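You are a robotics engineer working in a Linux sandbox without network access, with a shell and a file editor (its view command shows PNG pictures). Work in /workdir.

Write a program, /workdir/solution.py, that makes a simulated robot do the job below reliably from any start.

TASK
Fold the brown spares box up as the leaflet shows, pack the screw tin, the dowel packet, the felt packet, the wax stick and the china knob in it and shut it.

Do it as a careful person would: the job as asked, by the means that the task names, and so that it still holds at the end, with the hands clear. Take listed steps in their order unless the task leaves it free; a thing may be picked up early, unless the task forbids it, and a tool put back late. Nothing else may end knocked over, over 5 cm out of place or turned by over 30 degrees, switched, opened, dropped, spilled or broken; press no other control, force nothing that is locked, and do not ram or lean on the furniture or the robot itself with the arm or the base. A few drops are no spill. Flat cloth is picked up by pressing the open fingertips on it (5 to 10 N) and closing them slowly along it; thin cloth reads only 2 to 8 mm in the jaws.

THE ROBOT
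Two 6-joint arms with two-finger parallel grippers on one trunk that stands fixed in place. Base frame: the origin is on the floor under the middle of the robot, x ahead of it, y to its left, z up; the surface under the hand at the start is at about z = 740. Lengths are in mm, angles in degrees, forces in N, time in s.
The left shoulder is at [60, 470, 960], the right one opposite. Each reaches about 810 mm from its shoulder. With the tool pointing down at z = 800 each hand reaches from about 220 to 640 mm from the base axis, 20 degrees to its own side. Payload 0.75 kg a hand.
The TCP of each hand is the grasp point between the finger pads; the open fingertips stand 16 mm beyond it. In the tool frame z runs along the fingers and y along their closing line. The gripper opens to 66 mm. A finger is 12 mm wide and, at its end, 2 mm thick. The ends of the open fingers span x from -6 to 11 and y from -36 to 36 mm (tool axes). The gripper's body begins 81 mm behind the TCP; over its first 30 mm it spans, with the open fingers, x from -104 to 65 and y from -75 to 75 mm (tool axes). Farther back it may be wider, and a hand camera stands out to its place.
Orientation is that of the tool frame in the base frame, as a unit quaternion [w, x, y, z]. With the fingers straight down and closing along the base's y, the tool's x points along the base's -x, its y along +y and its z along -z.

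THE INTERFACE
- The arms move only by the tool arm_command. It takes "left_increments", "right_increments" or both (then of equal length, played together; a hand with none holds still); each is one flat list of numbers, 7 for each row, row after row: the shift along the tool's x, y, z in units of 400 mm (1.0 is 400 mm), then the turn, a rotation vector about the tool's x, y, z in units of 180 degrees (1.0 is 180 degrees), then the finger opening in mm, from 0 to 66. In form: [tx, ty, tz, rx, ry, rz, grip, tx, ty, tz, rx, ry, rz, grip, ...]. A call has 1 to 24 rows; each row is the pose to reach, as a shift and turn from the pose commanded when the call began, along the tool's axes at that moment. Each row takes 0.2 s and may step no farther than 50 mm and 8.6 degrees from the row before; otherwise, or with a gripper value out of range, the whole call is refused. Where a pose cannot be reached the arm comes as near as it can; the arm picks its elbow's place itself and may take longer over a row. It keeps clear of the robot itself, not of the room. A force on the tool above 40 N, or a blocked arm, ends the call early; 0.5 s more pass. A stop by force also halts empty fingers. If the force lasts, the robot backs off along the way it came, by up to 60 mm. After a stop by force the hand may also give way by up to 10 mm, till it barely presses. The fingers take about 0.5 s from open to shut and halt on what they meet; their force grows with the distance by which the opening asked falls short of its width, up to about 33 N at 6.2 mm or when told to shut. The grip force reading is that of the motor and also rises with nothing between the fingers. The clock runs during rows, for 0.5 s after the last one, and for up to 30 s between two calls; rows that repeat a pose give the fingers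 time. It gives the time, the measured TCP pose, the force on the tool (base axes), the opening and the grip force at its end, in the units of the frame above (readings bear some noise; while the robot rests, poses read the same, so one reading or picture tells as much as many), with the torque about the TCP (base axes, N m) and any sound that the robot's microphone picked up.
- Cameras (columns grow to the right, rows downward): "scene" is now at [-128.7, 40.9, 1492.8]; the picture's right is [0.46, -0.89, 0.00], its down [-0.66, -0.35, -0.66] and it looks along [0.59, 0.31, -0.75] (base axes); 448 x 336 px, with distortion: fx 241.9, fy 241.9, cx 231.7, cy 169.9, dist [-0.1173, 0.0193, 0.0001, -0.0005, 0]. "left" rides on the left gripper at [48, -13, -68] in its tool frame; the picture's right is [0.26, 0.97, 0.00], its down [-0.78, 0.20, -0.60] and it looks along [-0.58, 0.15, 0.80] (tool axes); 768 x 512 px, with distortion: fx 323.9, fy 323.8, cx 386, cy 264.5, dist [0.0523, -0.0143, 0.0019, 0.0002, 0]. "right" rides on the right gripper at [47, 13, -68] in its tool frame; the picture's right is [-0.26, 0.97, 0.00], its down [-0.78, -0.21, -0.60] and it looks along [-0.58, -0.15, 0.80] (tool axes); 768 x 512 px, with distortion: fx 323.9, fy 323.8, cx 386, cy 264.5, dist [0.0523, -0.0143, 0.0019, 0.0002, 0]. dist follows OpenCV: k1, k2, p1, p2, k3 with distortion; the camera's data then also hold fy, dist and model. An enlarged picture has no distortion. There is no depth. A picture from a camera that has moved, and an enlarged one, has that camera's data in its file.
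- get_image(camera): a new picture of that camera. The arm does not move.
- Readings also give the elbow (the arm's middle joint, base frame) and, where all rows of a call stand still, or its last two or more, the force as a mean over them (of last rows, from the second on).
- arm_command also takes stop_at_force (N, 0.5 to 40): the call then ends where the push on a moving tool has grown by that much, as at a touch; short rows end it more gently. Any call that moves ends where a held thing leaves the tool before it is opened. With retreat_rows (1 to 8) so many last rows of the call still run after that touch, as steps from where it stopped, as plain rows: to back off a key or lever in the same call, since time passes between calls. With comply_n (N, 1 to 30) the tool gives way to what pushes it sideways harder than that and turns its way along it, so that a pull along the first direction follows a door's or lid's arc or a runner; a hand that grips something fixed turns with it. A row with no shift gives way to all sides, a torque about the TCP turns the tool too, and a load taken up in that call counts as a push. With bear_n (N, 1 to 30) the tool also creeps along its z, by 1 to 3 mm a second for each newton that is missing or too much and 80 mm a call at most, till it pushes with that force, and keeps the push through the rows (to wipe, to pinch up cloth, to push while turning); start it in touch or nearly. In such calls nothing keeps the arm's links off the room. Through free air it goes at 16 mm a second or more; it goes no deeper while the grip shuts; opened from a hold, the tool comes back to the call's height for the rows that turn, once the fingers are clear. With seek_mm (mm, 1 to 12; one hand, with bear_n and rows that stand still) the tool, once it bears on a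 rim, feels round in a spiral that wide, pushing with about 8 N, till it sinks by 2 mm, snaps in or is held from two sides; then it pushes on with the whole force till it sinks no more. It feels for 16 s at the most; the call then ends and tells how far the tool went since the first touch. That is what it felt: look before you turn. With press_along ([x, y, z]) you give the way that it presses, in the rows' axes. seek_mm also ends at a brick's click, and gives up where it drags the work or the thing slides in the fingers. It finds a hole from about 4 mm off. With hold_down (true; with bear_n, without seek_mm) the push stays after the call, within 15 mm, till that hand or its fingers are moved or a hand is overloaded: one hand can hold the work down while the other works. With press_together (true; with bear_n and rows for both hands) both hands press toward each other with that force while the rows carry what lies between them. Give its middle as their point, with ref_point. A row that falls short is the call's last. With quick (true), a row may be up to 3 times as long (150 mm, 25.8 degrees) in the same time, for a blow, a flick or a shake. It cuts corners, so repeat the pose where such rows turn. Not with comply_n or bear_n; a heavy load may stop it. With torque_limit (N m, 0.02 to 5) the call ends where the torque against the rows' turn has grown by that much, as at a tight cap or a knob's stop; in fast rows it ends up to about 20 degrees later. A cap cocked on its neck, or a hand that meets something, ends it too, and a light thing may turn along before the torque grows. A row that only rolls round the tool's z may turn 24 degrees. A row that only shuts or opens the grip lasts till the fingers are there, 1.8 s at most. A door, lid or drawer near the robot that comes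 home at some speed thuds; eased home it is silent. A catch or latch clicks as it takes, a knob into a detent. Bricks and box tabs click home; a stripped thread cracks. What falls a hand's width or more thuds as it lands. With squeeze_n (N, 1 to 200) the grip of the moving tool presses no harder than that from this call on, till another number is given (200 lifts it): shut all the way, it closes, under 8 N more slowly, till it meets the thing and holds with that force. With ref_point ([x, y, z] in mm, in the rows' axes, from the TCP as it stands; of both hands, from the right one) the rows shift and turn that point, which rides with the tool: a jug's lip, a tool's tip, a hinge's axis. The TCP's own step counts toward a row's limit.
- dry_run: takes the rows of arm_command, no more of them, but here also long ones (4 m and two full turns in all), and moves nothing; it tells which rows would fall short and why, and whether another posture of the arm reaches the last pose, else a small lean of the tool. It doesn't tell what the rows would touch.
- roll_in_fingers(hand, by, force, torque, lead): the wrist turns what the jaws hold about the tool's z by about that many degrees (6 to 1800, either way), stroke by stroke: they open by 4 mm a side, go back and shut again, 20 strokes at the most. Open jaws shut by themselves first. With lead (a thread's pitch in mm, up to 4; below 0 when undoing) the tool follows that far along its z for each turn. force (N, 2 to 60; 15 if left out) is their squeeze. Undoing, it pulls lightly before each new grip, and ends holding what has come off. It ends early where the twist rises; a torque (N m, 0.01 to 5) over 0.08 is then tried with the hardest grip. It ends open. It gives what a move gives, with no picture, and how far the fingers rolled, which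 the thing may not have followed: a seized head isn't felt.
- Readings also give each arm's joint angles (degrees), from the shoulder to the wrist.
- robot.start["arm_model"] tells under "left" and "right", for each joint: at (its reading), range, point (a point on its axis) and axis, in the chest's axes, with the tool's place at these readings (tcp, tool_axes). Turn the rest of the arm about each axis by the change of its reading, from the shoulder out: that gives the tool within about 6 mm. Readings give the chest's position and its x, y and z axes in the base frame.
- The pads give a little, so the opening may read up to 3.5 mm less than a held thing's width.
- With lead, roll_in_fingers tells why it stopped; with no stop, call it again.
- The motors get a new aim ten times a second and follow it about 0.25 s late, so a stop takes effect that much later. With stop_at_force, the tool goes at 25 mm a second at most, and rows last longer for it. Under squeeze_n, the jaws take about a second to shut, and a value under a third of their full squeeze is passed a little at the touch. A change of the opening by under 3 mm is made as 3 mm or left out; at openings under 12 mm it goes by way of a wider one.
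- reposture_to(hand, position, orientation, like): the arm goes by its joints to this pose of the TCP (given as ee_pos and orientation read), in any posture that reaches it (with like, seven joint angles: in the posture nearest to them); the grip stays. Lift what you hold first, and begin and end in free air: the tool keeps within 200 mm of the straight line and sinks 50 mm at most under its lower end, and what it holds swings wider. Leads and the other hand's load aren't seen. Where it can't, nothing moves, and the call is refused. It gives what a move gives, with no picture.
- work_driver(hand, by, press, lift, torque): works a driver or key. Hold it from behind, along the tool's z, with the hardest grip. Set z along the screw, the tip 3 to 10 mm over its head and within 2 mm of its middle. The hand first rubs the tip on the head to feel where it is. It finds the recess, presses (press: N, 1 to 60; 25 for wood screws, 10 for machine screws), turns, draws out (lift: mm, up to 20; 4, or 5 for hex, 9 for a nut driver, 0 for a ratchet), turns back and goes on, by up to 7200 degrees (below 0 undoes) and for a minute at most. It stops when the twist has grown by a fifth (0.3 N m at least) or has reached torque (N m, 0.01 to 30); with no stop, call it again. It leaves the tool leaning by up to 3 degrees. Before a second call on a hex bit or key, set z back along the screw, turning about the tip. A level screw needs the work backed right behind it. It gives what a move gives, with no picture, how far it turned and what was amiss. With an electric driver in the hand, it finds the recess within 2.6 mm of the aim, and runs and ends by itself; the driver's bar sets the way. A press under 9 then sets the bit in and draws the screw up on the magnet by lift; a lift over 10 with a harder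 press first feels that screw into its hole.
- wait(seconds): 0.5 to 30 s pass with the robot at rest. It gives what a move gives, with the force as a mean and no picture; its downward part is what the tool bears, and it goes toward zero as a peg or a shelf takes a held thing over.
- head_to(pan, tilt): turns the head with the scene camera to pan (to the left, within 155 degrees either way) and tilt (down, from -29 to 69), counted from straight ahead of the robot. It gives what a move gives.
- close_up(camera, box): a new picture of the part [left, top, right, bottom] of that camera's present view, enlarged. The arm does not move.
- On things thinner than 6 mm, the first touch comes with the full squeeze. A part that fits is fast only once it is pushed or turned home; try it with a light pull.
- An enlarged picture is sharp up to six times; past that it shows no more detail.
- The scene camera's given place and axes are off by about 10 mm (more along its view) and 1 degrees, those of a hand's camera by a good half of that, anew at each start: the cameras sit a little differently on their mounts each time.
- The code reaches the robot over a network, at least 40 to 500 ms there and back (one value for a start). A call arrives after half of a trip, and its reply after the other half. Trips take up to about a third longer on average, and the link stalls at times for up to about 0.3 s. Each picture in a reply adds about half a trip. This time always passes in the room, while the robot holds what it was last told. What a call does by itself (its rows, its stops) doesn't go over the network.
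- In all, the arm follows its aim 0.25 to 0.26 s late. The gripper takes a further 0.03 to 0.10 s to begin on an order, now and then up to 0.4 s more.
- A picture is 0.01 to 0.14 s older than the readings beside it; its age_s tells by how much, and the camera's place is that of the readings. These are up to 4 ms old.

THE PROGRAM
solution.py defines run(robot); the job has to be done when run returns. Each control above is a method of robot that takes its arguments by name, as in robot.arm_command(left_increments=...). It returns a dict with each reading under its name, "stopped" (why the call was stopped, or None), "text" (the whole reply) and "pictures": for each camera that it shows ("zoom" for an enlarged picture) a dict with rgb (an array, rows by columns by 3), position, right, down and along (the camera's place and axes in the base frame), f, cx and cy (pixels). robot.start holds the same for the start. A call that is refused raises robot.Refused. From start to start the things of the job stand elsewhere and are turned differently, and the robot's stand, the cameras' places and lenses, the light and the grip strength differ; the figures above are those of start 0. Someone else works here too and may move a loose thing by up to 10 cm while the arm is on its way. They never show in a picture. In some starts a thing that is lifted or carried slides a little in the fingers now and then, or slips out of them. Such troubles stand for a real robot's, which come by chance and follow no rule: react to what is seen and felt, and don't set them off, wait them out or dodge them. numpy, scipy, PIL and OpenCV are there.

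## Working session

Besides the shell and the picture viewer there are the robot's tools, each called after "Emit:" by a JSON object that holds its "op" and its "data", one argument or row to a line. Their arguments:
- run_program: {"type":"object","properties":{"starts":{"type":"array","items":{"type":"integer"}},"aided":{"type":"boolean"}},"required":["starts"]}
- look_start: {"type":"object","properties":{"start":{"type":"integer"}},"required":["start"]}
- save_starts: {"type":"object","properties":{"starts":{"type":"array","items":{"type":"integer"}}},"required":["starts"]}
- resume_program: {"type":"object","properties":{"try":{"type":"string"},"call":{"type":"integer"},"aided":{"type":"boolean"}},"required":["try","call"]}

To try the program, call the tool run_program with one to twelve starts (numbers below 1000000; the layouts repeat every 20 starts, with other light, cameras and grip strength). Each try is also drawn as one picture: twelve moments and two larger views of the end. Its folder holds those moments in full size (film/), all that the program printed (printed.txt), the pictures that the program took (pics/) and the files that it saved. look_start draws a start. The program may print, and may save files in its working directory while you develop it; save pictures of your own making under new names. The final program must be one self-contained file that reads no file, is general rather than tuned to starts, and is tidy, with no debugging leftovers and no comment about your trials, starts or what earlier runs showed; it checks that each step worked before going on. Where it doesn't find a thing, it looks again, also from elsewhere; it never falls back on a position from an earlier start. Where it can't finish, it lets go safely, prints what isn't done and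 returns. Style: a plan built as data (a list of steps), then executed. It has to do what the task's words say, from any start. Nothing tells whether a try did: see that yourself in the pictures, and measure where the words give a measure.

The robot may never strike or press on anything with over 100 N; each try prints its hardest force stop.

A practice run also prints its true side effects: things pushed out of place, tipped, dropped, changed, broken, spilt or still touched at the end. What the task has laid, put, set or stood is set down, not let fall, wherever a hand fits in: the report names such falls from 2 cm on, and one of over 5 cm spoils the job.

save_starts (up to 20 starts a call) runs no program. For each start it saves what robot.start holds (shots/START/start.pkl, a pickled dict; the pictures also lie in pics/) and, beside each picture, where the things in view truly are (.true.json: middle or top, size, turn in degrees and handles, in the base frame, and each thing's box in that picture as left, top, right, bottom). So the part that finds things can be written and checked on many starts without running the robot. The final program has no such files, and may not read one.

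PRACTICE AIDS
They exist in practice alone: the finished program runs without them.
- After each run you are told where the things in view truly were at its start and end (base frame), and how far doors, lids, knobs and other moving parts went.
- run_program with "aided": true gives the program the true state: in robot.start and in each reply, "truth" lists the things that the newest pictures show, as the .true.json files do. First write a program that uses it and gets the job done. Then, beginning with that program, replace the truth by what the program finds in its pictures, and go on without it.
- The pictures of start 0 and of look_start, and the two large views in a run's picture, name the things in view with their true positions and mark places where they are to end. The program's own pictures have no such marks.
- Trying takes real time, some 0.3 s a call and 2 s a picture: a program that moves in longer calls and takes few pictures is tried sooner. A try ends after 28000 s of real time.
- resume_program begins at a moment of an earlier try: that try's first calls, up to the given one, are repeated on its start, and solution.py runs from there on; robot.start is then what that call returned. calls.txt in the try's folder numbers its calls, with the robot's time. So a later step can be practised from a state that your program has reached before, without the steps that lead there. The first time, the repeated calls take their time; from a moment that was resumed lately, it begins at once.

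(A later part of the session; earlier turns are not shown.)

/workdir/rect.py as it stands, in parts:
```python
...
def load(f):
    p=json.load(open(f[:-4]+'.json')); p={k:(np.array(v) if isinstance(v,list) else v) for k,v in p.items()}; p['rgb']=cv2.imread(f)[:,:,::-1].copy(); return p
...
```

```bash
cd /workdir && cat dev/d_see.py dev/e_track.py
```

```text
# ---------------------------------------------------------------- pictures

def blurred(image, sigma):
    return cv2.GaussianBlur(image, (0, 0), sigma)


def sample(image, uv):
    grid = uv.astype(np.float32).reshape(len(uv), -1, 2)
    values = cv2.remap(image, grid[..., 0], grid[..., 1], cv2.INTER_LINEAR, borderMode=cv2.BORDER_CONSTANT)
    return values.reshape(uv.shape[:-1] + image.shape[2:])


def finger_corners(width, sign, back):
    """The corners, in the tool frame, of a finger's last so many mm."""
    half = width / 2 + .04
    return np.array([[x, sign * y, 16 - d] for d in (0, back) for x, y in (
        (8.4 + .2 * d, half + 1.63 + .44 * d), (8.4 + .2 * d, half + .098 * d),
        (-1.7 - .356 * d, half + .098 * d), (-1.7 - .356 * d, half + 1.63 + .44 * d))])


class View:
    """A picture with the pose of its camera. For a hand's camera that pose follows from the arm's calibration."""

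    def __init__(self, picture, arm=None):
        self.rgb, self.arm = picture['rgb'], arm
        self.lens = (picture['f'], picture.get('fy', picture['f']), picture['cx'], picture['cy'], *picture['dist'][:4])
        self.given = pose(frame(picture['along'], picture['down']), picture['position'])
        self.correction = np.zeros(6)
        self.log = np.log(blurred(self.rgb.astype(np.float32), .8) + 12)
        covered = cv2.morphologyEx((self.rgb.max(2) < 75).astype(np.uint8), cv2.MORPH_OPEN, np.ones((15, 15), np.uint8))
        if arm:
            self.q, self.width = arm.q.copy(), arm.width
            self.cover_fingers(covered)
        self.clear = 1 - cv2.dilate(covered, np.ones((9, 9), np.uint8)).astype(np.float32)
        self.maps = {0: self.edge_maps()}

    @property
    def camera(self):
        return (self.arm.true(self.q) @ self.arm.mount if self.arm else self.given) @ nudge(self.correction)

    def pixels(self, P, camera=None):
        """Where points show, and whether they lie before the camera."""
        P = apply(inv(self.camera if camera is None else camera), P)
        fx, fy, cx, cy, k1, k2, p1, p2 = self.lens
        z = np.maximum(P[..., 2], 1.0)
        x, y = P[..., 0] / z, P[..., 1] / z
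        r = np.minimum(x * x + y * y, 2.6)
        k = 1 + k1 * r + k2 * r * r
        uv = np.stack([fx * (x * k + 2 * p1 * x * y + p2 * (r + 2 * x * x)) + cx,
                       fy * (y * k + p1 * (r + 2 * y * y) + 2 * p2 * x * y) + cy], -1)
        return np.clip(uv, -3000, 3000)

    def cover_fingers(self, covered):
        for sign in (-1, 1):
            knuckle = np.array([[x, sign * (self.width / 2 + y), z] for y in (4, 27)
                                for x, z in ((22, -36), (30, -48), (-24, -40), (-28, -60), (26, -58))])
            for C in (finger_corners(self.width, sign, 55), knuckle):
                P = np.concatenate([C + (c - C) * f for c in C for f in (0, .25, .5)])
                P = P[apply(inv(self.arm.mount), P)[:, 2] > 8]
                cv2.fillConvexPoly(covered, cv2.convexHull(self.pixels(P, self.arm.mount).astype(np.int32)), 1)

    def edge_maps(self):
        """Smoothed fields of the sharp edges: from card toward table, and (as doubled angles) of any kind."""
        fine, soft = (np.stack([cv2.Sobel(blurred(self.log, sigma), cv2.CV_32F, *order, scale=1 / 8)
                                for order in ((1, 0), (0, 1))], 2) for sigma in (.7, 4))

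        def weight(strength, wide, faint):
            sharp = np.maximum(strength - .8 * wide, 0)
            return (sharp ** 2 / (sharp ** 2 + faint ** 2) / (strength + 1e-6))[..., None]
        less_brown = np.float32([-1, .72, .38])
        outline = fine @ less_brown * weight(*(np.linalg.norm(g @ less_brown, axis=2) for g in (fine, soft)), .004)
        gx, gy = fine[:, :, 0], fine[:, :, 1]
        strength, wide = (np.sqrt((g * g).sum((2, 3))) for g in (fine, soft))
        doubled = np.dstack([dot(gx, gx) - dot(gy, gy), 2 * dot(gx, gy)]) / (strength[..., None] + 1e-6)
        lines = doubled * weight(strength, wide, .016)
        return np.dstack([outline, lines]) * self.clear[..., None]

    def smoothed(self, sigma):
        if sigma not in self.maps:
            self.maps[sigma] = blurred(self.maps[0], sigma) * math.hypot(1, sigma / 1.2)
        return self.maps[sigma]

    def nearest_edge(self, uv, normal, reach, signed):
        """For each point, how far along its normal the likeliest edge lies, and whether there is one."""
        steps = np.arange(-reach - 2, reach + 2.1, .5)
        line = uv[:, None] + normal[:, None] * steps[:, None]
        slope = 2 * gaussian_filter1d(sample(self.log, line), 1.5, axis=1, order=1)
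        strength = np.where(signed[:, None], slope @ [-2.5, 1.8, 1], np.linalg.norm(slope, axis=2) / 1.8)
        strength[cv2.erode(sample(self.clear, line), np.ones((1, 9), np.uint8)) < 1] = 0
        peak = (strength > np.roll(strength, 1, 1)) & (strength >= np.roll(strength, -1, 1)) & (np.abs(steps) <= reach)
        k = (peak * np.minimum(strength, .06) * np.exp(-.7 * (steps / reach) ** 2)).argmax(1).clip(1, len(steps) - 2)
        a, b, c = (strength[np.arange(len(uv)), k + i] for i in (-1, 0, 1))
        found = peak[np.arange(len(uv)), k] & (b > .012) & (a != 0) & (c != 0)
        return steps[k] + .25 * (a - c) / np.minimum(a - 2 * b + c, -1e-6), found


def finger_outline(width, mount):
    """Points on the outline of the fingers as their camera sees them, and the outline's direction there."""
    points, ways = [], []
    for sign in (-1, 1):
        C = finger_corners(width, sign, 40)
        P = apply(inv(mount), C)
        xy = (P[:, :2] / P[:, 2:]).astype(np.float32)
        hull = cv2.convexHull(xy, returnPoints=False)[:, 0]
        for a, b in zip(hull, np.roll(hull, -1)):
            if min(a, b) < 4:
                n = int(np.linalg.norm(xy[a] - xy[b]) * (108 if max(a, b) < 4 else 40))
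                points += [C[a] + (C[b] - C[a]) * f for f in np.linspace(0, 1, n + 2)[1:-1]]
                ways += [unit(C[b] - C[a])] * n
    return np.array(points), np.array(ways)


def finger_edges(view, mount, reach):
    """Outline points of the fingers, with the places and normals of the dark edges found for them."""
    P, D = finger_outline(view.width, mount)
    uv = view.pixels(P, mount)
    normal = unit(view.pixels(P + .2 * D, mount) - uv)[:, ::-1] * [1, -1]
    steps = np.arange(-reach - 2, reach + 2.1, .5)
    line = np.exp(sample(view.log, uv[:, None] + normal[:, None] * steps[:, None])).mean(2)
    slope = np.where(np.roll(line, 6, 1) < 105, 2 * gaussian_filter1d(line, 2, axis=1, order=1), 0)[:, 4:-4]
    k = slope.argmax(1)
    inside = ((uv > reach + 8) & (uv < np.array(view.rgb.shape[1::-1]) - reach - 8)).all(1)
    i = np.flatnonzero((slope.max(1) > 8) & inside & (k > 0) & (k < slope.shape[1] - 1))
    a, b, c = (slope[i, k[i] + j] for j in (-1, 0, 1))
    offset = steps[4:-4][k[i]] + .25 * (a - c) / np.minimum(a - 2 * b + c, -1e-6)
    return P[i], uv[i] + normal[i] * offset[:, None], normal[i]


def fit_mount(name, views):
    """How the camera truly sits on the hand, from where the fingers show at several openings."""
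    x, spread = np.zeros(6), np.array([.8, .8, .8, 8, 8, 20])
    for reach in (40, 25, 12, 6, 3):
        found = [finger_edges(view, MOUNT[name] @ nudge(x), reach) for view in views]

        def misses(x):
            mount = MOUNT[name] @ nudge(x)
            return np.concatenate([dot(view.pixels(P, mount) - uv, normal)
                                   for view, (P, uv, normal) in zip(views, found)] + [x / spread])
        x = least_squares(misses, x, loss='cauchy', f_scale=reach / 5).x
    return MOUNT[name] @ nudge(x)


# ---------------------------------------------------------------- finding the box

def seen_edges(view, box, panels=None):
    """The edge points that the view should show: panel, place, pixel, normal in the picture, and if against the table."""
    E = EDGES if panels is None else EDGES[panels[EDGES[:, 0].astype(int)]]
    T, camera = box.panels(), view.camera
    k, eye = E[:, 0].astype(int), camera[:3, 3]
    M = np.array([T[name] for name in NAMES])[k, :3]
    P, along, out = (np.einsum('nij,nj->ni', M[:, :, :2], E[:, i:i + 2]) for i in (1, 3, 5))
    P += M[:, :, 3]
    aside = unit(np.cross(P - eye, along))
    aside *= np.sign(dot(aside, out))[:, None]
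    P += M[:, :, 2] * np.sign(dot(M[:, :, 2], aside))[:, None] * CARD / 2
    far = np.linalg.norm(P - eye, axis=1)
    before, behind = (first_hit(T, eye, np.concatenate([P, P + 4 * aside]) - eye).reshape(2, -1) - 1) * far
    bare = np.isinf(behind)
    shown = (before > -5) & (bare | (behind > 6) & (E[:, 7] > 0)) & ((P - eye) @ camera[:3, 2] > .45 * far)
    uv = view.pixels(P, camera)
    normal = unit(view.pixels(P + .2 * along, camera) - uv)[:, ::-1] * [1, -1]
    normal *= np.sign(dot(normal, view.pixels(P + .2 * aside, camera) - uv))[:, None]
    return k[shown], P[shown], uv[shown], normal[shown], bare[shown]


def agreement(maps, uv, normal, bare):
    """How well the picture's edges bear out each point. uv may hold several trial places for each."""
    if not len(uv):
        return np.zeros(uv.shape[:-1])
    nx, ny = normal.T
    weights = np.column_stack([normal * bare[:, None], np.column_stack([nx * nx - ny * ny, 2 * nx * ny]) * ~bare[:, None]])
    return np.einsum('n...c,nc->n...', sample(maps, uv), weights)


def grid(reach, step):
    """Level shifts, up to so far either way."""
    return np.array([(*xy, 0) for xy in itertools.product(np.arange(-reach, reach + .1, step), repeat=2)])


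def place_scores(views, thing, shifts, step, **which):
    """How well the views' edges fit the thing at each shift."""
    score = np.zeros(len(shifts))
    for view in views:
        P, normal, bare = thing.edges(view, **which)
        some = slice(0, None, 1 if len(P) < 60 else max(2, int(step / 2)))
        maps = view.smoothed(max(1, step * view.lens[0] / 550))
        score += agreement(maps, view.pixels(P[some, None] + shifts), normal[some], bare[some]).sum(0)
    return score


def search_place(views, thing, reach, turns, step, **which):
    """Tries the box or a part at all places near its last one and gives the best."""
    shifts = grid(reach, step)
    score = np.array([place_scores(views, thing.placed(thing.x, thing.y, thing.yaw + turn), shifts, step, **which)
                      for turn in turns])
    i, j = np.unravel_index(score.argmax(), score.shape)
    return thing.placed(*(thing.pose[:3, 3] + shifts[j])[:2], thing.yaw + turns[i])


def search_angle(views, box, name, low, high, likely_same):
    """Tries a crease at all angles in a range and gives the best."""
    def score(angle):
        total = -likely_same * min(abs(angle - box[name]), 1 + .05 * abs(angle - box[name]))
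        for view in views:
            _, _, uv, normal, bare = seen_edges(view, box.folded({name: angle}), CARRIES[name])
            if len(uv):
                total += (agreement(view.smoothed(1.5), uv, normal, bare) - .15 * sample(view.clear, uv)).sum()
        return total
    return box.folded({name: max(np.arange(low, high + 1, 3.0), key=score)})


def refine(views, box, reaches=(6, 4, 3, 2), loose=(), arm=None):
    """Moves the model and its loose creases onto the edges in the views. With an arm, its joint offsets are fitted too.

    Gives the box and the share of its outline that was found.
    """
    spread = np.concatenate([[50, 50, 17], [3.0 * (name in loose) for name in HINGES],
                             [.8, .6, .6, 3.5, 2, 2, 3, 3, 2] if arm else np.zeros(9),
                             np.tile([.2, .2, .15, .7, .7, .7], len(views))]) + 1e-4
    own = 3 + len(HINGES) + 9
    x = np.concatenate([np.zeros(own - 9), np.r_[arm.offset, arm.shift] if arm else np.zeros(9), np.zeros(6 * len(views))])
    first = box
    for view in views:
        view.correction = np.zeros(6)
    for reach in np.repeat(reaches, 2):
        H, g, hits, tried = np.diag(spread ** -2.0), -x / spread ** 2, 0, 0
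        T = box.panels()
        for i, view in enumerate(views):
            k, P, uv, normal, bare = seen_edges(view, box)
            if not len(k):
                continue
            miss, found = view.nearest_edge(uv, normal, reach, bare)
            camera, clear = view.camera, sample(view.clear, uv) > .99
            hits, tried = hits + (found & bare & clear & (np.abs(miss) < 1.5)).sum(), tried + (bare & clear).sum()
            slope = np.column_stack([dot(view.pixels(P + .1 * e, camera) - uv, normal) * 10 for e in (X, Y, Z)])

            def turning(point, axis):
                return np.radians(np.cross(P - point, slope) @ axis)
            J = np.zeros((len(P), len(x)))
            J[:, :3] = np.column_stack([slope[:, :2], turning(box.pose[:3, 3], Z)])
            for j, name in enumerate(HINGES):
                crease = apply(T[name], (*PANELS[name][1], 0))
                J[:, 3 + j] = CARRIES[name][k] * turning(crease, T[name][:3, :3] @ hinge_axis(name))
            if arm:
                _, points, axes = chain(arm.name, view.q + arm.offset)
                J[:, own - 9:own] = -np.column_stack([*map(turning, points + arm.shift, axes), slope])
            J[:, own + 6 * i:own + 6 * i + 6] = -np.column_stack([turning(camera[:3, 3], camera[:3, :3]), slope @ camera[:3, :3]])
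            weight = found * np.where(bare, .3, .1) / (1 + (miss / (reach / 3)) ** 2) * (2 / reach) ** 2
            H, g = H + J.T @ (J * weight[:, None]), g + J.T @ (weight * miss)
        x = x + np.linalg.solve(H, g)
        box = Box(first.x + x[0], first.y + x[1], first.yaw + x[2], {n: first[n] + a for n, a in zip(HINGES, x[3:])})
        for i, view in enumerate(views):
            view.correction = x[own + 6 * i:own + 6 * i + 6]
        if arm:
            arm.offset, arm.shift = x[own - 9:own - 3], x[own - 3:own]
    return box, hits / max(tried, 20)


def find_blank(view):
    """The flat blank, anywhere before the left arm."""
    box = search_place([view], Box(430, 380, 0), 240, np.arange(-90, 91, 4), 8)
    return refine([view], search_place([view], box, 12, np.arange(-4, 5), 3), (3, 2))


def table_edge(view, box):
    """The x at which the pale table begins, before the box."""
    xs = box.x + np.arange(-300, -100, 2.0)
    P = np.array([[(x, y, TABLE) for y in box.y + np.arange(-250, 200, 10)] for x in xs])
    bright = np.median(sample(view.log, view.pixels(P))[..., 1], axis=1)
    return xs[gaussian_filter1d(bright, 2, order=1).argmax()]




def shows_through(views, box):
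    """Whether other colours than the card's show where the lid is taken to cover the box."""
    if box['back wall'] + box['lid'] < 150:
        return False
    for view in views:
        uv = view.pixels(apply(box.panels()['lid'], grid(60, 4) + (0, 213, 0)))
        colours = sample(view.log, uv)[sample(view.clear, uv) > .99]
        hues = colours - colours.mean(1, keepdims=True)
        if len(hues) > 300 and (np.linalg.norm(hues - np.median(hues, 0), axis=1) > .2).mean() > .08:
            return True
    return False


def track(views, box, ranges, loose):
    """Finds the box again after a move. Gives it and the share of its outline that was found.

    ranges holds the creases that the move was meant for, with their likely angles; the loose ones may have changed too.
    """
    steady = ~np.any([CARRIES[name] for name in ranges] + [np.zeros(len(NAMES), bool)], 0)
    loose = [name for name in HINGES if name in loose and name not in ranges]
    best = (box, -1)
    for reach, step, turns in ((36, 4, np.arange(-8, 9, 2)), (136, 8, np.arange(-33, 34, 3))):
        trial = search_place(views, box, reach, turns, step, panels=steady)
        trial = search_place(views, trial, 6, np.arange(-1.5, 1.6, .75), 1.5, panels=steady)
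        for name in [*ranges, *loose, *ranges]:
            span = 45 if 'ear' in name else 21
            trial = search_angle(views, trial, name, *ranges.get(name, (trial[name] - span, trial[name] + span)), name in loose)
        best = max(best, refine(views, trial, loose=[*ranges, *loose]), key=lambda result: result[1])
        if best[1] > .7:
            break
    return (box, 0) if shows_through(views, best[0]) else best
```

```bash
cd /workdir && cat mont.py; f=$(ls runs/134_start401/pics/*_left.png | tail -16); echo $f | tr ' ' '\n' | xargs -n1 basename | tr '\n' ' '; python3 mont.py /tmp/m401.png 4 480 $f; ls runs/134_start401/pics | tail -4; for j in $(ls runs/134_start401/pics/*_left.json | tail -8); do python3 -c "
import json,sys;d=json.load(open('$j'));print('$j'[-14:], d['position'], d['along'])"; done
```

```text
import sys
from PIL import Image, ImageDraw
# usage: mont.py out cols width files...
out,cols,w=sys.argv[1],int(sys.argv[2]),int(sys.argv[3]); fs=sys.argv[4:]
ims=[Image.open(f).convert('RGB') for f in fs]
h=max(int(w*i.size[1]/i.size[0]) for i in ims); rows=(len(ims)+cols-1)//cols
W=Image.new('RGB',(w*cols,h*rows))
for k,(im,f) in enumerate(zip(ims,fs)):
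    im=im.resize((w,int(w*im.size[1]/im.size[0])),Image.LANCZOS); ImageDraw.Draw(im).text((3,3),f.split('/')[-1],fill=(255,0,0))
    W.paste(im,((k%cols)*w,(k//cols)*h))
W.save(out)
862_left.png 865_left.png 891_left.png 894_left.png 897_left.png 915_left.png 918_left.png 921_left.png 946_left.png 950_left.png 953_left.png 956_left.png 981_left.png 985_left.png 988_left.png 991_left.png 988_left.json
988_left.png
991_left.json
991_left.png
/946_left.json [455.7, 785.1, 994.2] [0.0109, -0.0941, -0.9955]
/950_left.json [274.3, 484.6, 1072.8] [0.6904, 0.1096, -0.7151]
/953_left.json [437.3, 686.2, 1066.0] [0.6074, -0.2687, -0.7475]
/956_left.json [472.1, 338.2, 1034.3] [-0.1027, 0.7083, -0.6984]
/981_left.json [453.8, 780.7, 995.3] [0.0101, -0.0985, -0.9951]
/985_left.json [272.9, 479.6, 1073.6] [0.6892, 0.1117, -0.7159]
/988_left.json [436.2, 681.7, 1066.0] [0.6091, -0.2672, -0.7467]
/991_left.json [472.0, 333.7, 1033.8] [-0.111, 0.7115, -0.6939]
```

View /tmp/m401.png

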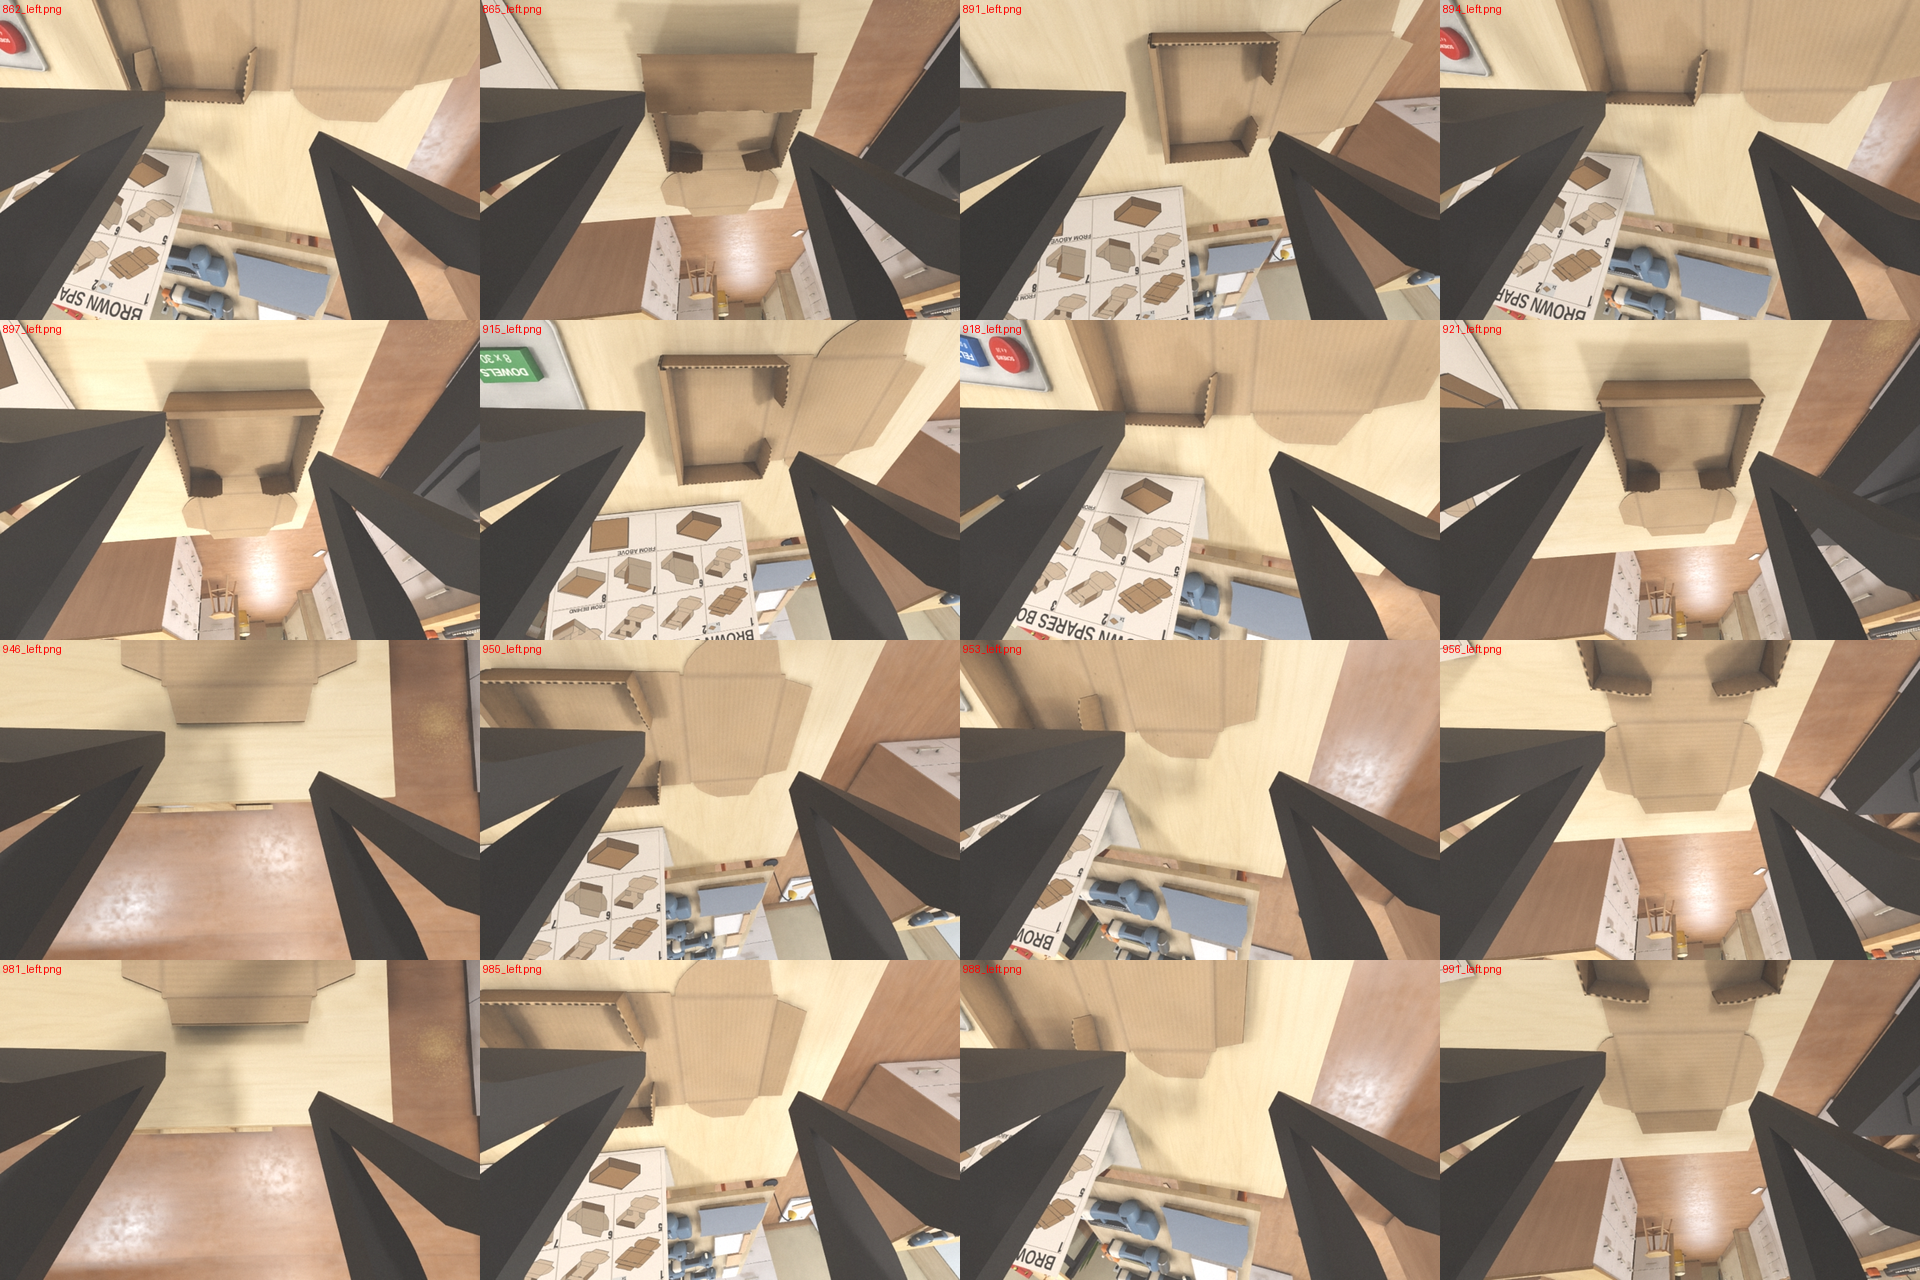

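```bash
cd /workdir && f=$(ls -v runs/134_start401/pics/*_left.png | tail -12); python3 mont.py /tmp/m401.png 4 420 $f; for j in $(ls -v runs/134_start401/pics/*_left.json | tail -12); do python3 -c "
import json,sys;d=json.load(open('$j'));print('$j'[-14:], d['position'], d['along'])"; done
cat > /tmp/edge.py <<'E'
import json,glob,sys,re
for s in (408,409):
    print(s)
    fs=sorted(glob.glob('/workdir/runs/134_start%d/pics/*_left.json'%s),key=lambda f:int(f.split('/')[-1].split('_')[0]))
    for f in fs:
        d=json.load(open(f)); p,a=d['position'],d['along']
        if 0.66<a[0]<0.74 and abs(a[1])<.35 and p[2]>1040: print(f.split('/')[-1][:4], p, a)
E
python3 /tmp/edge.py
```

```text
1327_left.json [441.5, 566.9, 1066.5] [0.5981, -0.2688, -0.755]
1330_left.json [477.2, 220.6, 1033.8] [-0.1076, 0.715, -0.6909]
1339_left.json [440.6, 208.3, 1044.8] [-0.0248, -0.7072, -0.7066]
1342_left.json [272.6, 82.0, 1047.4] [0.6515, -0.053, -0.7568]
1345_left.json [447.6, 237.0, 1057.8] [-0.0435, -0.1933, -0.9802]
1349_left.json [418.2, 121.9, 906.9] [0.4818, -0.295, -0.8252]
1363_left.json [420.2, 513.3, 1024.4] [0.0029, -0.6176, -0.7865]
1366_left.json [343.4, 452.8, 1028.2] [0.6106, -0.0184, -0.7917]
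1370_left.json [348.2, 130.6, 906.2] [0.1514, -0.5679, -0.809]
1385_left.json [504.8, 508.6, 1024.6] [0.0027, -0.62, -0.7847]
1388_left.json [427.6, 448.7, 1027.4] [0.6169, -0.0186, -0.7868]
1392_left.json [394.9, 17.1, 902.4] [0.6186, -0.0061, -0.7857]
408
093_ [223.5, 449.3, 1074.3] [0.7106, -0.1307, -0.6914]
126_ [215.1, 455.4, 1074.0] [0.7115, -0.1414, -0.6883]
161_ [207.6, 462.2, 1075.1] [0.7065, -0.1425, -0.6933]
181_ [234.6, 389.8, 1073.1] [0.7383, 0.1732, -0.6519]
215_ [231.5, 394.5, 1073.2] [0.7392, 0.1639, -0.6533]
234_ [234.5, 389.7, 1073.2] [0.7365, 0.1758, -0.6532]
270_ [235.2, 388.2, 1073.1] [0.7378, 0.1799, -0.6507]
299_ [244.9, 386.7, 1073.1] [0.7346, 0.1944, -0.65]
327_ [247.5, 387.6, 1073.1] [0.7353, 0.1933, -0.6497]
357_ [255.3, 386.2, 1073.5] [0.7331, 0.199, -0.6504]
376_ [234.7, 389.9, 1073.4] [0.7373, 0.1735, -0.6529]
409_ [233.9, 389.5, 1072.9] [0.737, 0.1763, -0.6526]
441_ [232.1, 386.7, 1073.1] [0.7349, 0.1812, -0.6535]
460_ [235.0, 389.2, 1073.1] [0.7389, 0.176, -0.6504]
479_ [234.5, 389.2, 1074.1] [0.7383, 0.1778, -0.6507]
500_ [234.9, 389.5, 1073.6] [0.7358, 0.1768, -0.6538]
548_ [235.0, 389.1, 1073.7] [0.7381, 0.175, -0.6516]
567_ [234.5, 389.4, 1073.2] [0.7365, 0.1785, -0.6526]
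586_ [234.8, 389.7, 1073.2] [0.7373, 0.1757, -0.6522]
622_ [234.8, 389.6, 1073.4] [0.7376, 0.1772, -0.6515]
643_ [235.0, 389.8, 1074.2] [0.7383, 0.1743, -0.6516]
663_ [235.0, 389.3, 1073.5] [0.7364, 0.1764, -0.6532]
701_ [234.9, 389.9, 1073.5] [0.7396, 0.1731, -0.6505]
721_ [234.6, 389.5, 1073.8] [0.7395, 0.1744, -0.6502]
779_ [234.9, 389.4, 1073.0] [0.7378, 0.1776, -0.6512]
799_ [234.7, 389.2, 1073.8] [0.7379, 0.1781, -0.6509]
820_ [234.9, 389.2, 1073.3] [0.7353, 0.1786, -0.6537]
409
210_ [230.2, 367.5, 1073.8] [0.7208, 0.1222, -0.6823]
245_ [228.7, 365.8, 1074.5] [0.719, 0.1221, -0.6842]
264_ [230.2, 367.6, 1074.6] [0.7208, 0.1251, -0.6818]
299_ [232.0, 366.9, 1074.4] [0.7211, 0.1246, -0.6815]
335_ [234.4, 365.3, 1074.6] [0.7238, 0.1307, -0.6775]
366_ [243.4, 362.6, 1074.9] [0.7172, 0.1408, -0.6825]
```

View /tmp/m401.png

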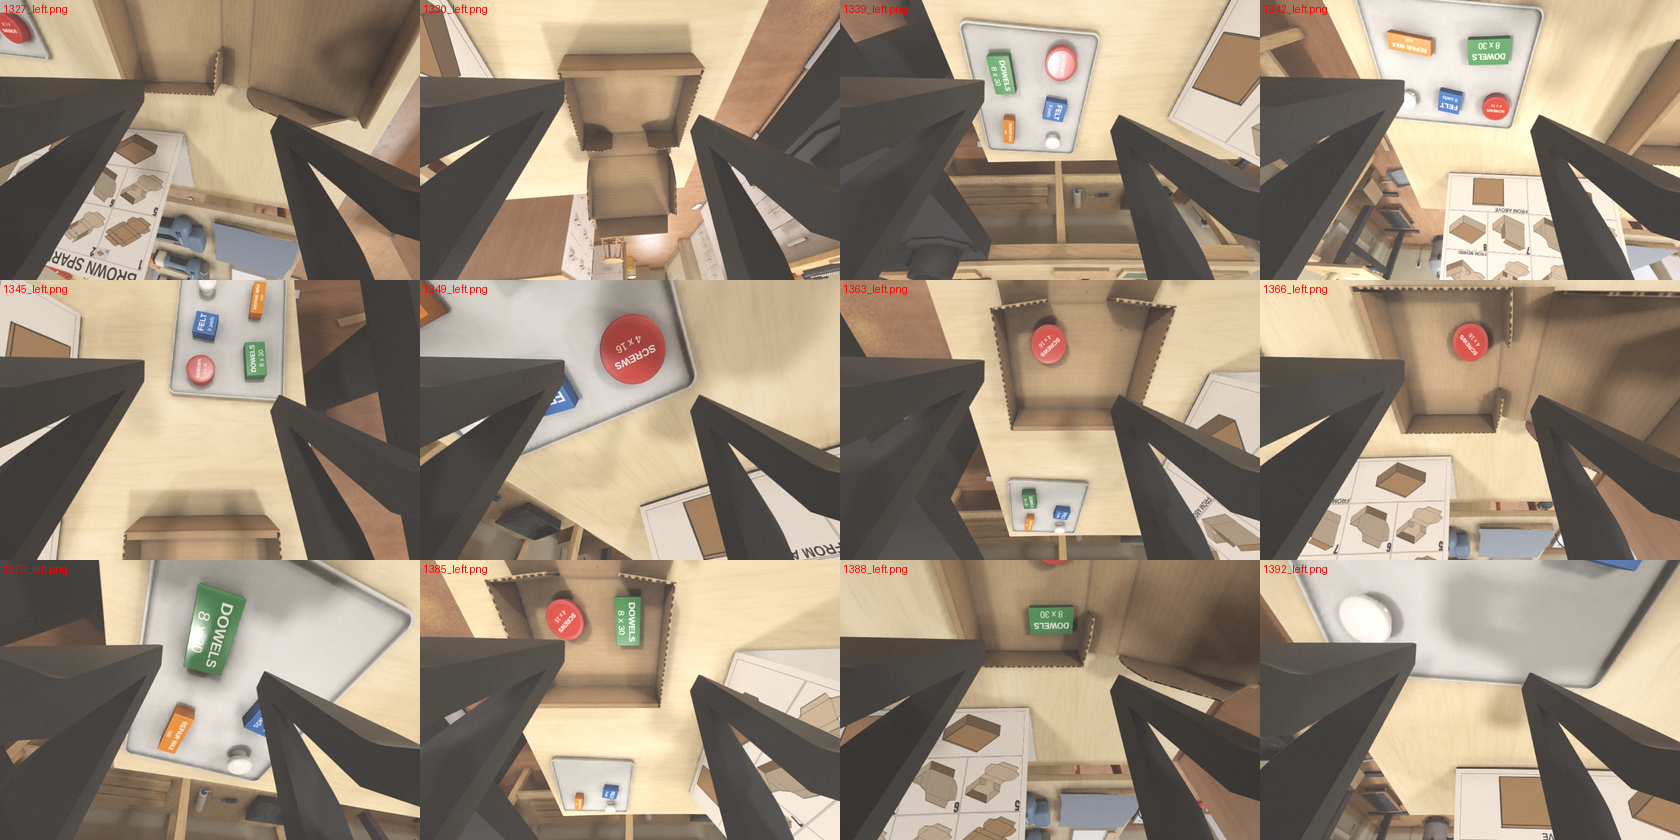

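```bash
cd /workdir && d=runs/134_start408/pics; python3 mont.py /tmp/m408.png 4 420 $d/{161,181,215,234,270,299,327,357,376,409,441,460,479,500,548,567}_left.png; d=runs/134_start409/pics;  ls -v $d/*_left.png | xargs -n1 basename | tr '\n' ' '; python3 mont.py /tmp/m409.png 4 420 $(ls -v $d/*_left.png | tail -28 | awk 'NR%2==0' ) 
```

```text
000_left.png 005_left.png 008_left.png 012_left.png 017_left.png 021_left.png 026_left.png 029_left.png 033_left.png 037_left.png 040_left.png 045_left.png 050_left.png 054_left.png 057_left.png 089_left.png 093_left.png 096_left.png 100_left.png 122_left.png 126_left.png 129_left.png 133_left.png 155_left.png 159_left.png 162_left.png 165_left.png 187_left.png 190_left.png 194_left.png 197_left.png 210_left.png 214_left.png 217_left.png 242_left.png 245_left.png 248_left.png 251_left.png 264_left.png 267_left.png 271_left.png 296_left.png 299_left.png 303_left.png 306_left.png 331_left.png 335_left.png 338_left.png 341_left.png 362_left.png 366_left.png 369_left.png 373_left.png 376_left.png 379_left.png 382_left.png 
```

View /tmp/m408.png

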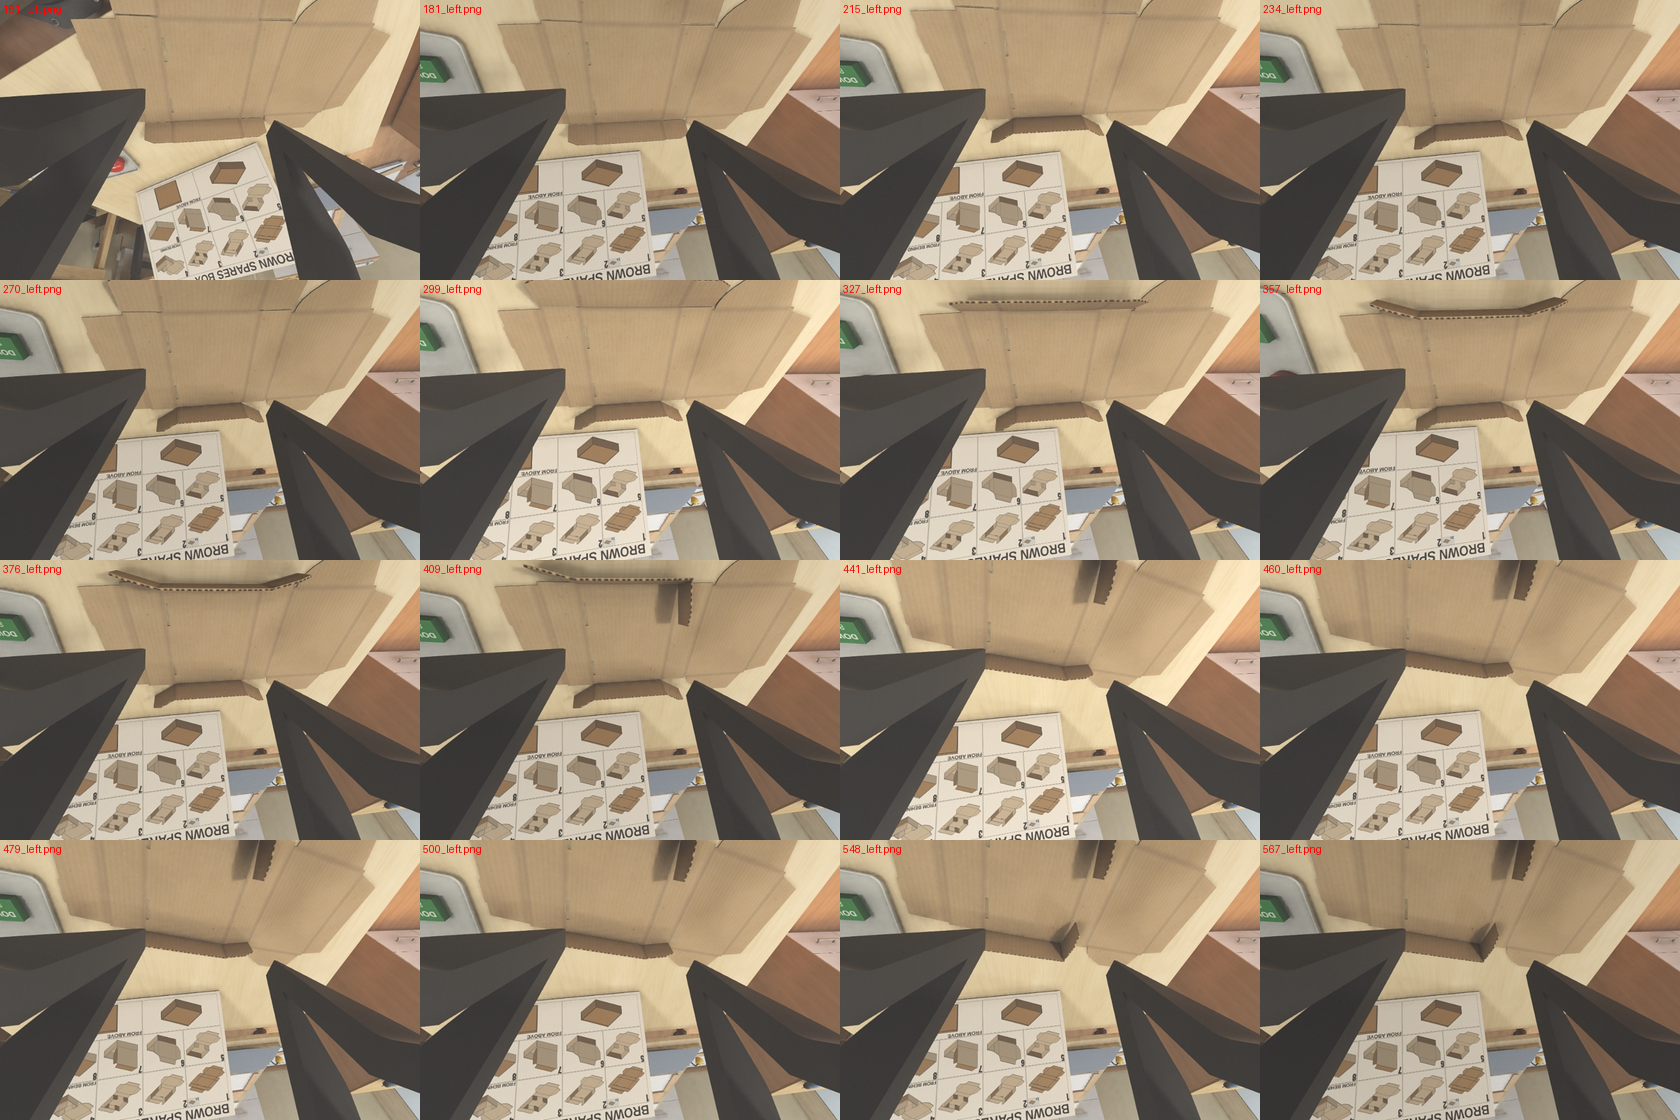

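View /tmp/m409.png

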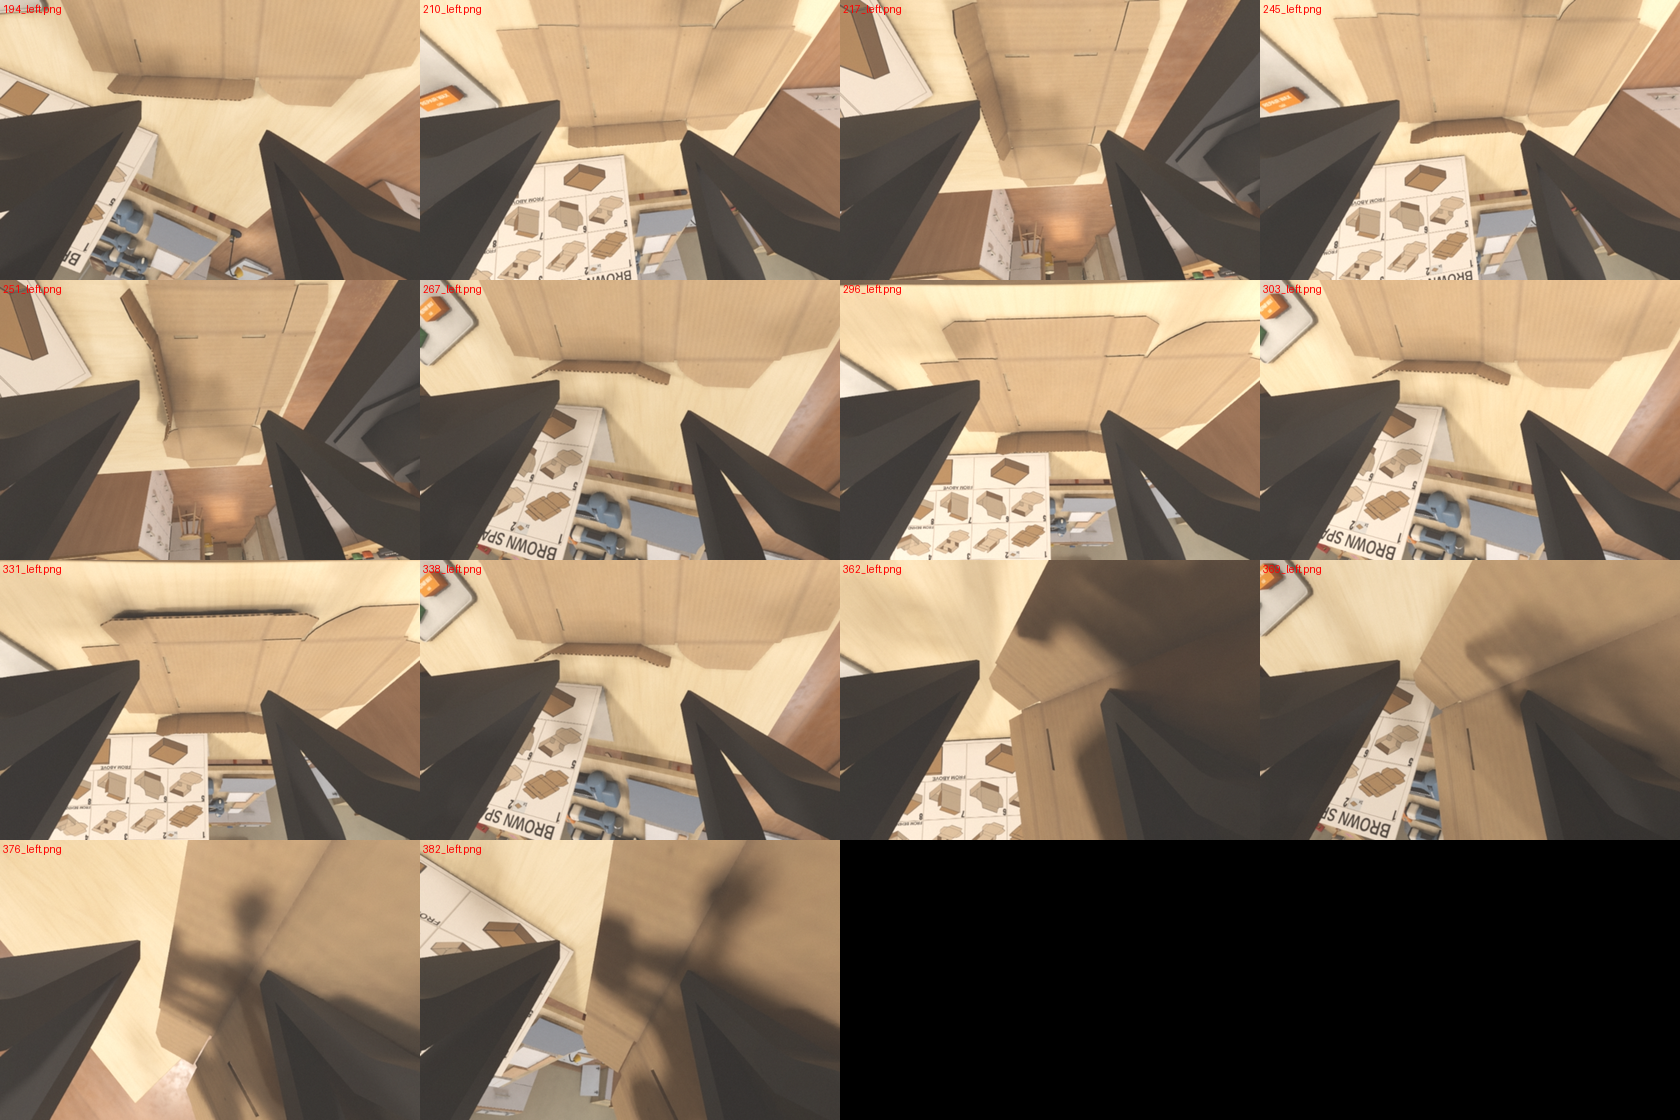

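```bash
cd /workdir && grep -o "STOP \[[^]]*\] extra[-0-9]* \[[^]]*\] \[[^]]*\]" -r runs/*/printed.txt | tail -40 | cut -c1-220; sed -n 288,338p runs/134_start409/calls.txt | awk '{printf "%s %s %s | ", $1,$2,$4}'; echo; sed -n 375,470p runs/134_start408/calls.txt | awk '{printf "%s %s %s | ", $1,$2,substr($4,1,3)}'; ls runs/134_start408/film; cat runs/134_start408/pics/441_left.json
```

```text
runs/115_start227/printed.txt:STOP [('squeeze', 1080), ('bear', 328)] extra-3 [-0.9  0.  23.8] [-2.5 -2.   6.1]
runs/115_start227/printed.txt:STOP [('work', 1514), ('pinch_again', 1208)] extra0 [ 0.6 -0.1  1.1] [2.  0.6 3.4]
runs/115_start229/printed.txt:STOP [('work', 1514), ('squeeze', 1084)] extra-7 [-10.9   1.4  21. ] [-3.1 -0.8  0.5]
runs/115_start229/printed.txt:STOP [('work', 1514), ('squeeze', 1084)] extra-3 [-11.8  -0.1  25.6] [-2.4 -1.  11.7]
runs/115_start237/printed.txt:STOP [('work', 1514), ('lift', 1035)] extra0 [-8.5 -0.6 16.3] [-2.5  0.1  0.6]
runs/118_start16/printed.txt:STOP [('_run_code', 88), ('<module>', 74), ('run', 1933)] extra0 [ 0.7 -0.6  1.1] [-2.2 -1.7  4.9]
runs/118_start16/printed.txt:STOP [('_run_code', 88), ('<module>', 74), ('run', 1933)] extra0 [0.6 0.6 1.5] [-0.3 -0.5  7.9]
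288 482.1 get_image | 289 483.8 reposture_to | 290 485.0 wait | 291 485.1 get_image | 292 487.3 reposture_to | 293 488.4 wait | 294 488.6 get_image | 295 491.6 reposture_to | 296 492.8 wait | 297 493.0 get_image | 298 497.5 reposture_to | 299 499.2 arm_command | 300 500.6 arm_command | 301 502.3 arm_command | 302 503.6 arm_command | 303 504.7 arm_command | 304 505.9 arm_command | 305 507.2 arm_command | 306 508.5 arm_command | 307 510.4 arm_command | 308 511.3 arm_command | 309 513.9 wait | 310 514.9 arm_command | 311 518.6 arm_command | 312 519.7 arm_command | 313 522.1 reposture_to | 314 526.0 arm_command | 315 527.6 reposture_to | 316 528.8 wait | 317 529.0 get_image | 318 530.1 arm_command | 319 531.6 reposture_to | 320 532.8 wait | 321 532.9 get_image | 322 535.0 reposture_to | 323 536.2 wait | 324 536.4 get_image | 325 539.4 reposture_to | 326 540.5 wait | 327 540.7 get_image | 328 546.5 reposture_to | 329 547.7 wait | 330 547.9 get_image | 331 550.4 reposture_to | 332 551.6 wait | 333 551.8 get_image | 334 554.5 reposture_to | 335 555.7 wait | 336 555.9 get_image | 337 565.2 arm_command | 338 567.0 reposture_to | 
375 577.9 arm | 376 579.1 arm | 377 580.5 arm | 378 582.1 arm | 379 583.7 arm | 380 585.1 arm | 381 586.3 arm | 382 587.5 arm | 383 588.3 arm | 384 590.9 wai | 385 594.4 arm | 386 595.8 arm | 387 597.0 arm | 388 598.5 rep | 389 599.5 wai | 390 599.6 get | 391 602.0 rep | 392 603.1 wai | 393 603.2 get | 394 605.2 rep | 395 606.3 wai | 396 606.4 get | 397 609.3 rep | 398 610.4 wai | 399 610.5 get | 400 617.0 rep | 401 618.6 arm | 402 619.6 arm | 403 622.9 arm | 404 623.9 wai | 405 626.0 arm | 406 627.4 arm | 407 628.6 arm | 408 629.8 arm | 409 631.6 rep | 410 632.7 wai | 411 632.8 get | 412 634.8 rep | 413 635.9 wai | 414 636.0 get | 415 638.9 rep | 416 640.0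 wai | 417 640.1 get | 418 644.9 rep | 419 646.5 arm | 420 647.5 arm | 421 650.7 arm | 422 652.0 wai | 423 653.8 arm | 424 655.1 arm | 425 656.4 arm | 426 657.7 arm | 427 659.7 rep | 428 660.8 wai | 429 660.9 get | 430 662.9 rep | 431 663.9 wai | 432 664.0 get | 433 666.9 rep | 434 668.0 wai | 435 668.1 get | 436 672.9 rep | 437 674.5 arm | 438 675.5 arm | 439 677.5 arm | 440 680.5 arm | 441 681.6 wai | 442 683.4 arm | 443 684.9 arm | 444 690.3 arm | 445 692.5 arm | 446 693.7 arm | 447 695.5 rep | 448 696.6 wai | 449 696.7 get | 450 698.6 rep | 451 699.9 wai | 452 699.9 get | 453 702.8 rep | 454 703.9 wai | 455 704.0 get | 456 708.1 rep | 457 709.8 arm | 458 711.8 arm | 459 713.2 arm | 460 714.2 arm | 461 715.4 arm | 462 716.6 arm | 463 717.8 arm | 464 719.2 arm | 465 721.0 arm | 466 723.1 arm | 467 724.6 arm | 468 725.6 arm | 469 728.1 wai | 470 731.5 arm | 00_0s.png
01_33s.png
02_77s.png
03_122s.png
04_195s.png
05_274s.png
06_424s.png
07_584s.png
08_728s.png
09_855s.png
10_1058s.png
11_1234s.png
{"position": [232.1, 386.7, 1073.1], "right": [-0.0535, 0.9762, 0.2104], "down": [0.6761, -0.1197, 0.727], "along": [0.7349, 0.1812, -0.6535], "f": 323.9, "cx": 386.0, "cy": 264.5, "fy": 323.8, "dist": [0.0523, -0.0143, 0.0019, 0.0002, 0], "model": "radial", "age_s": 0.047}
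```

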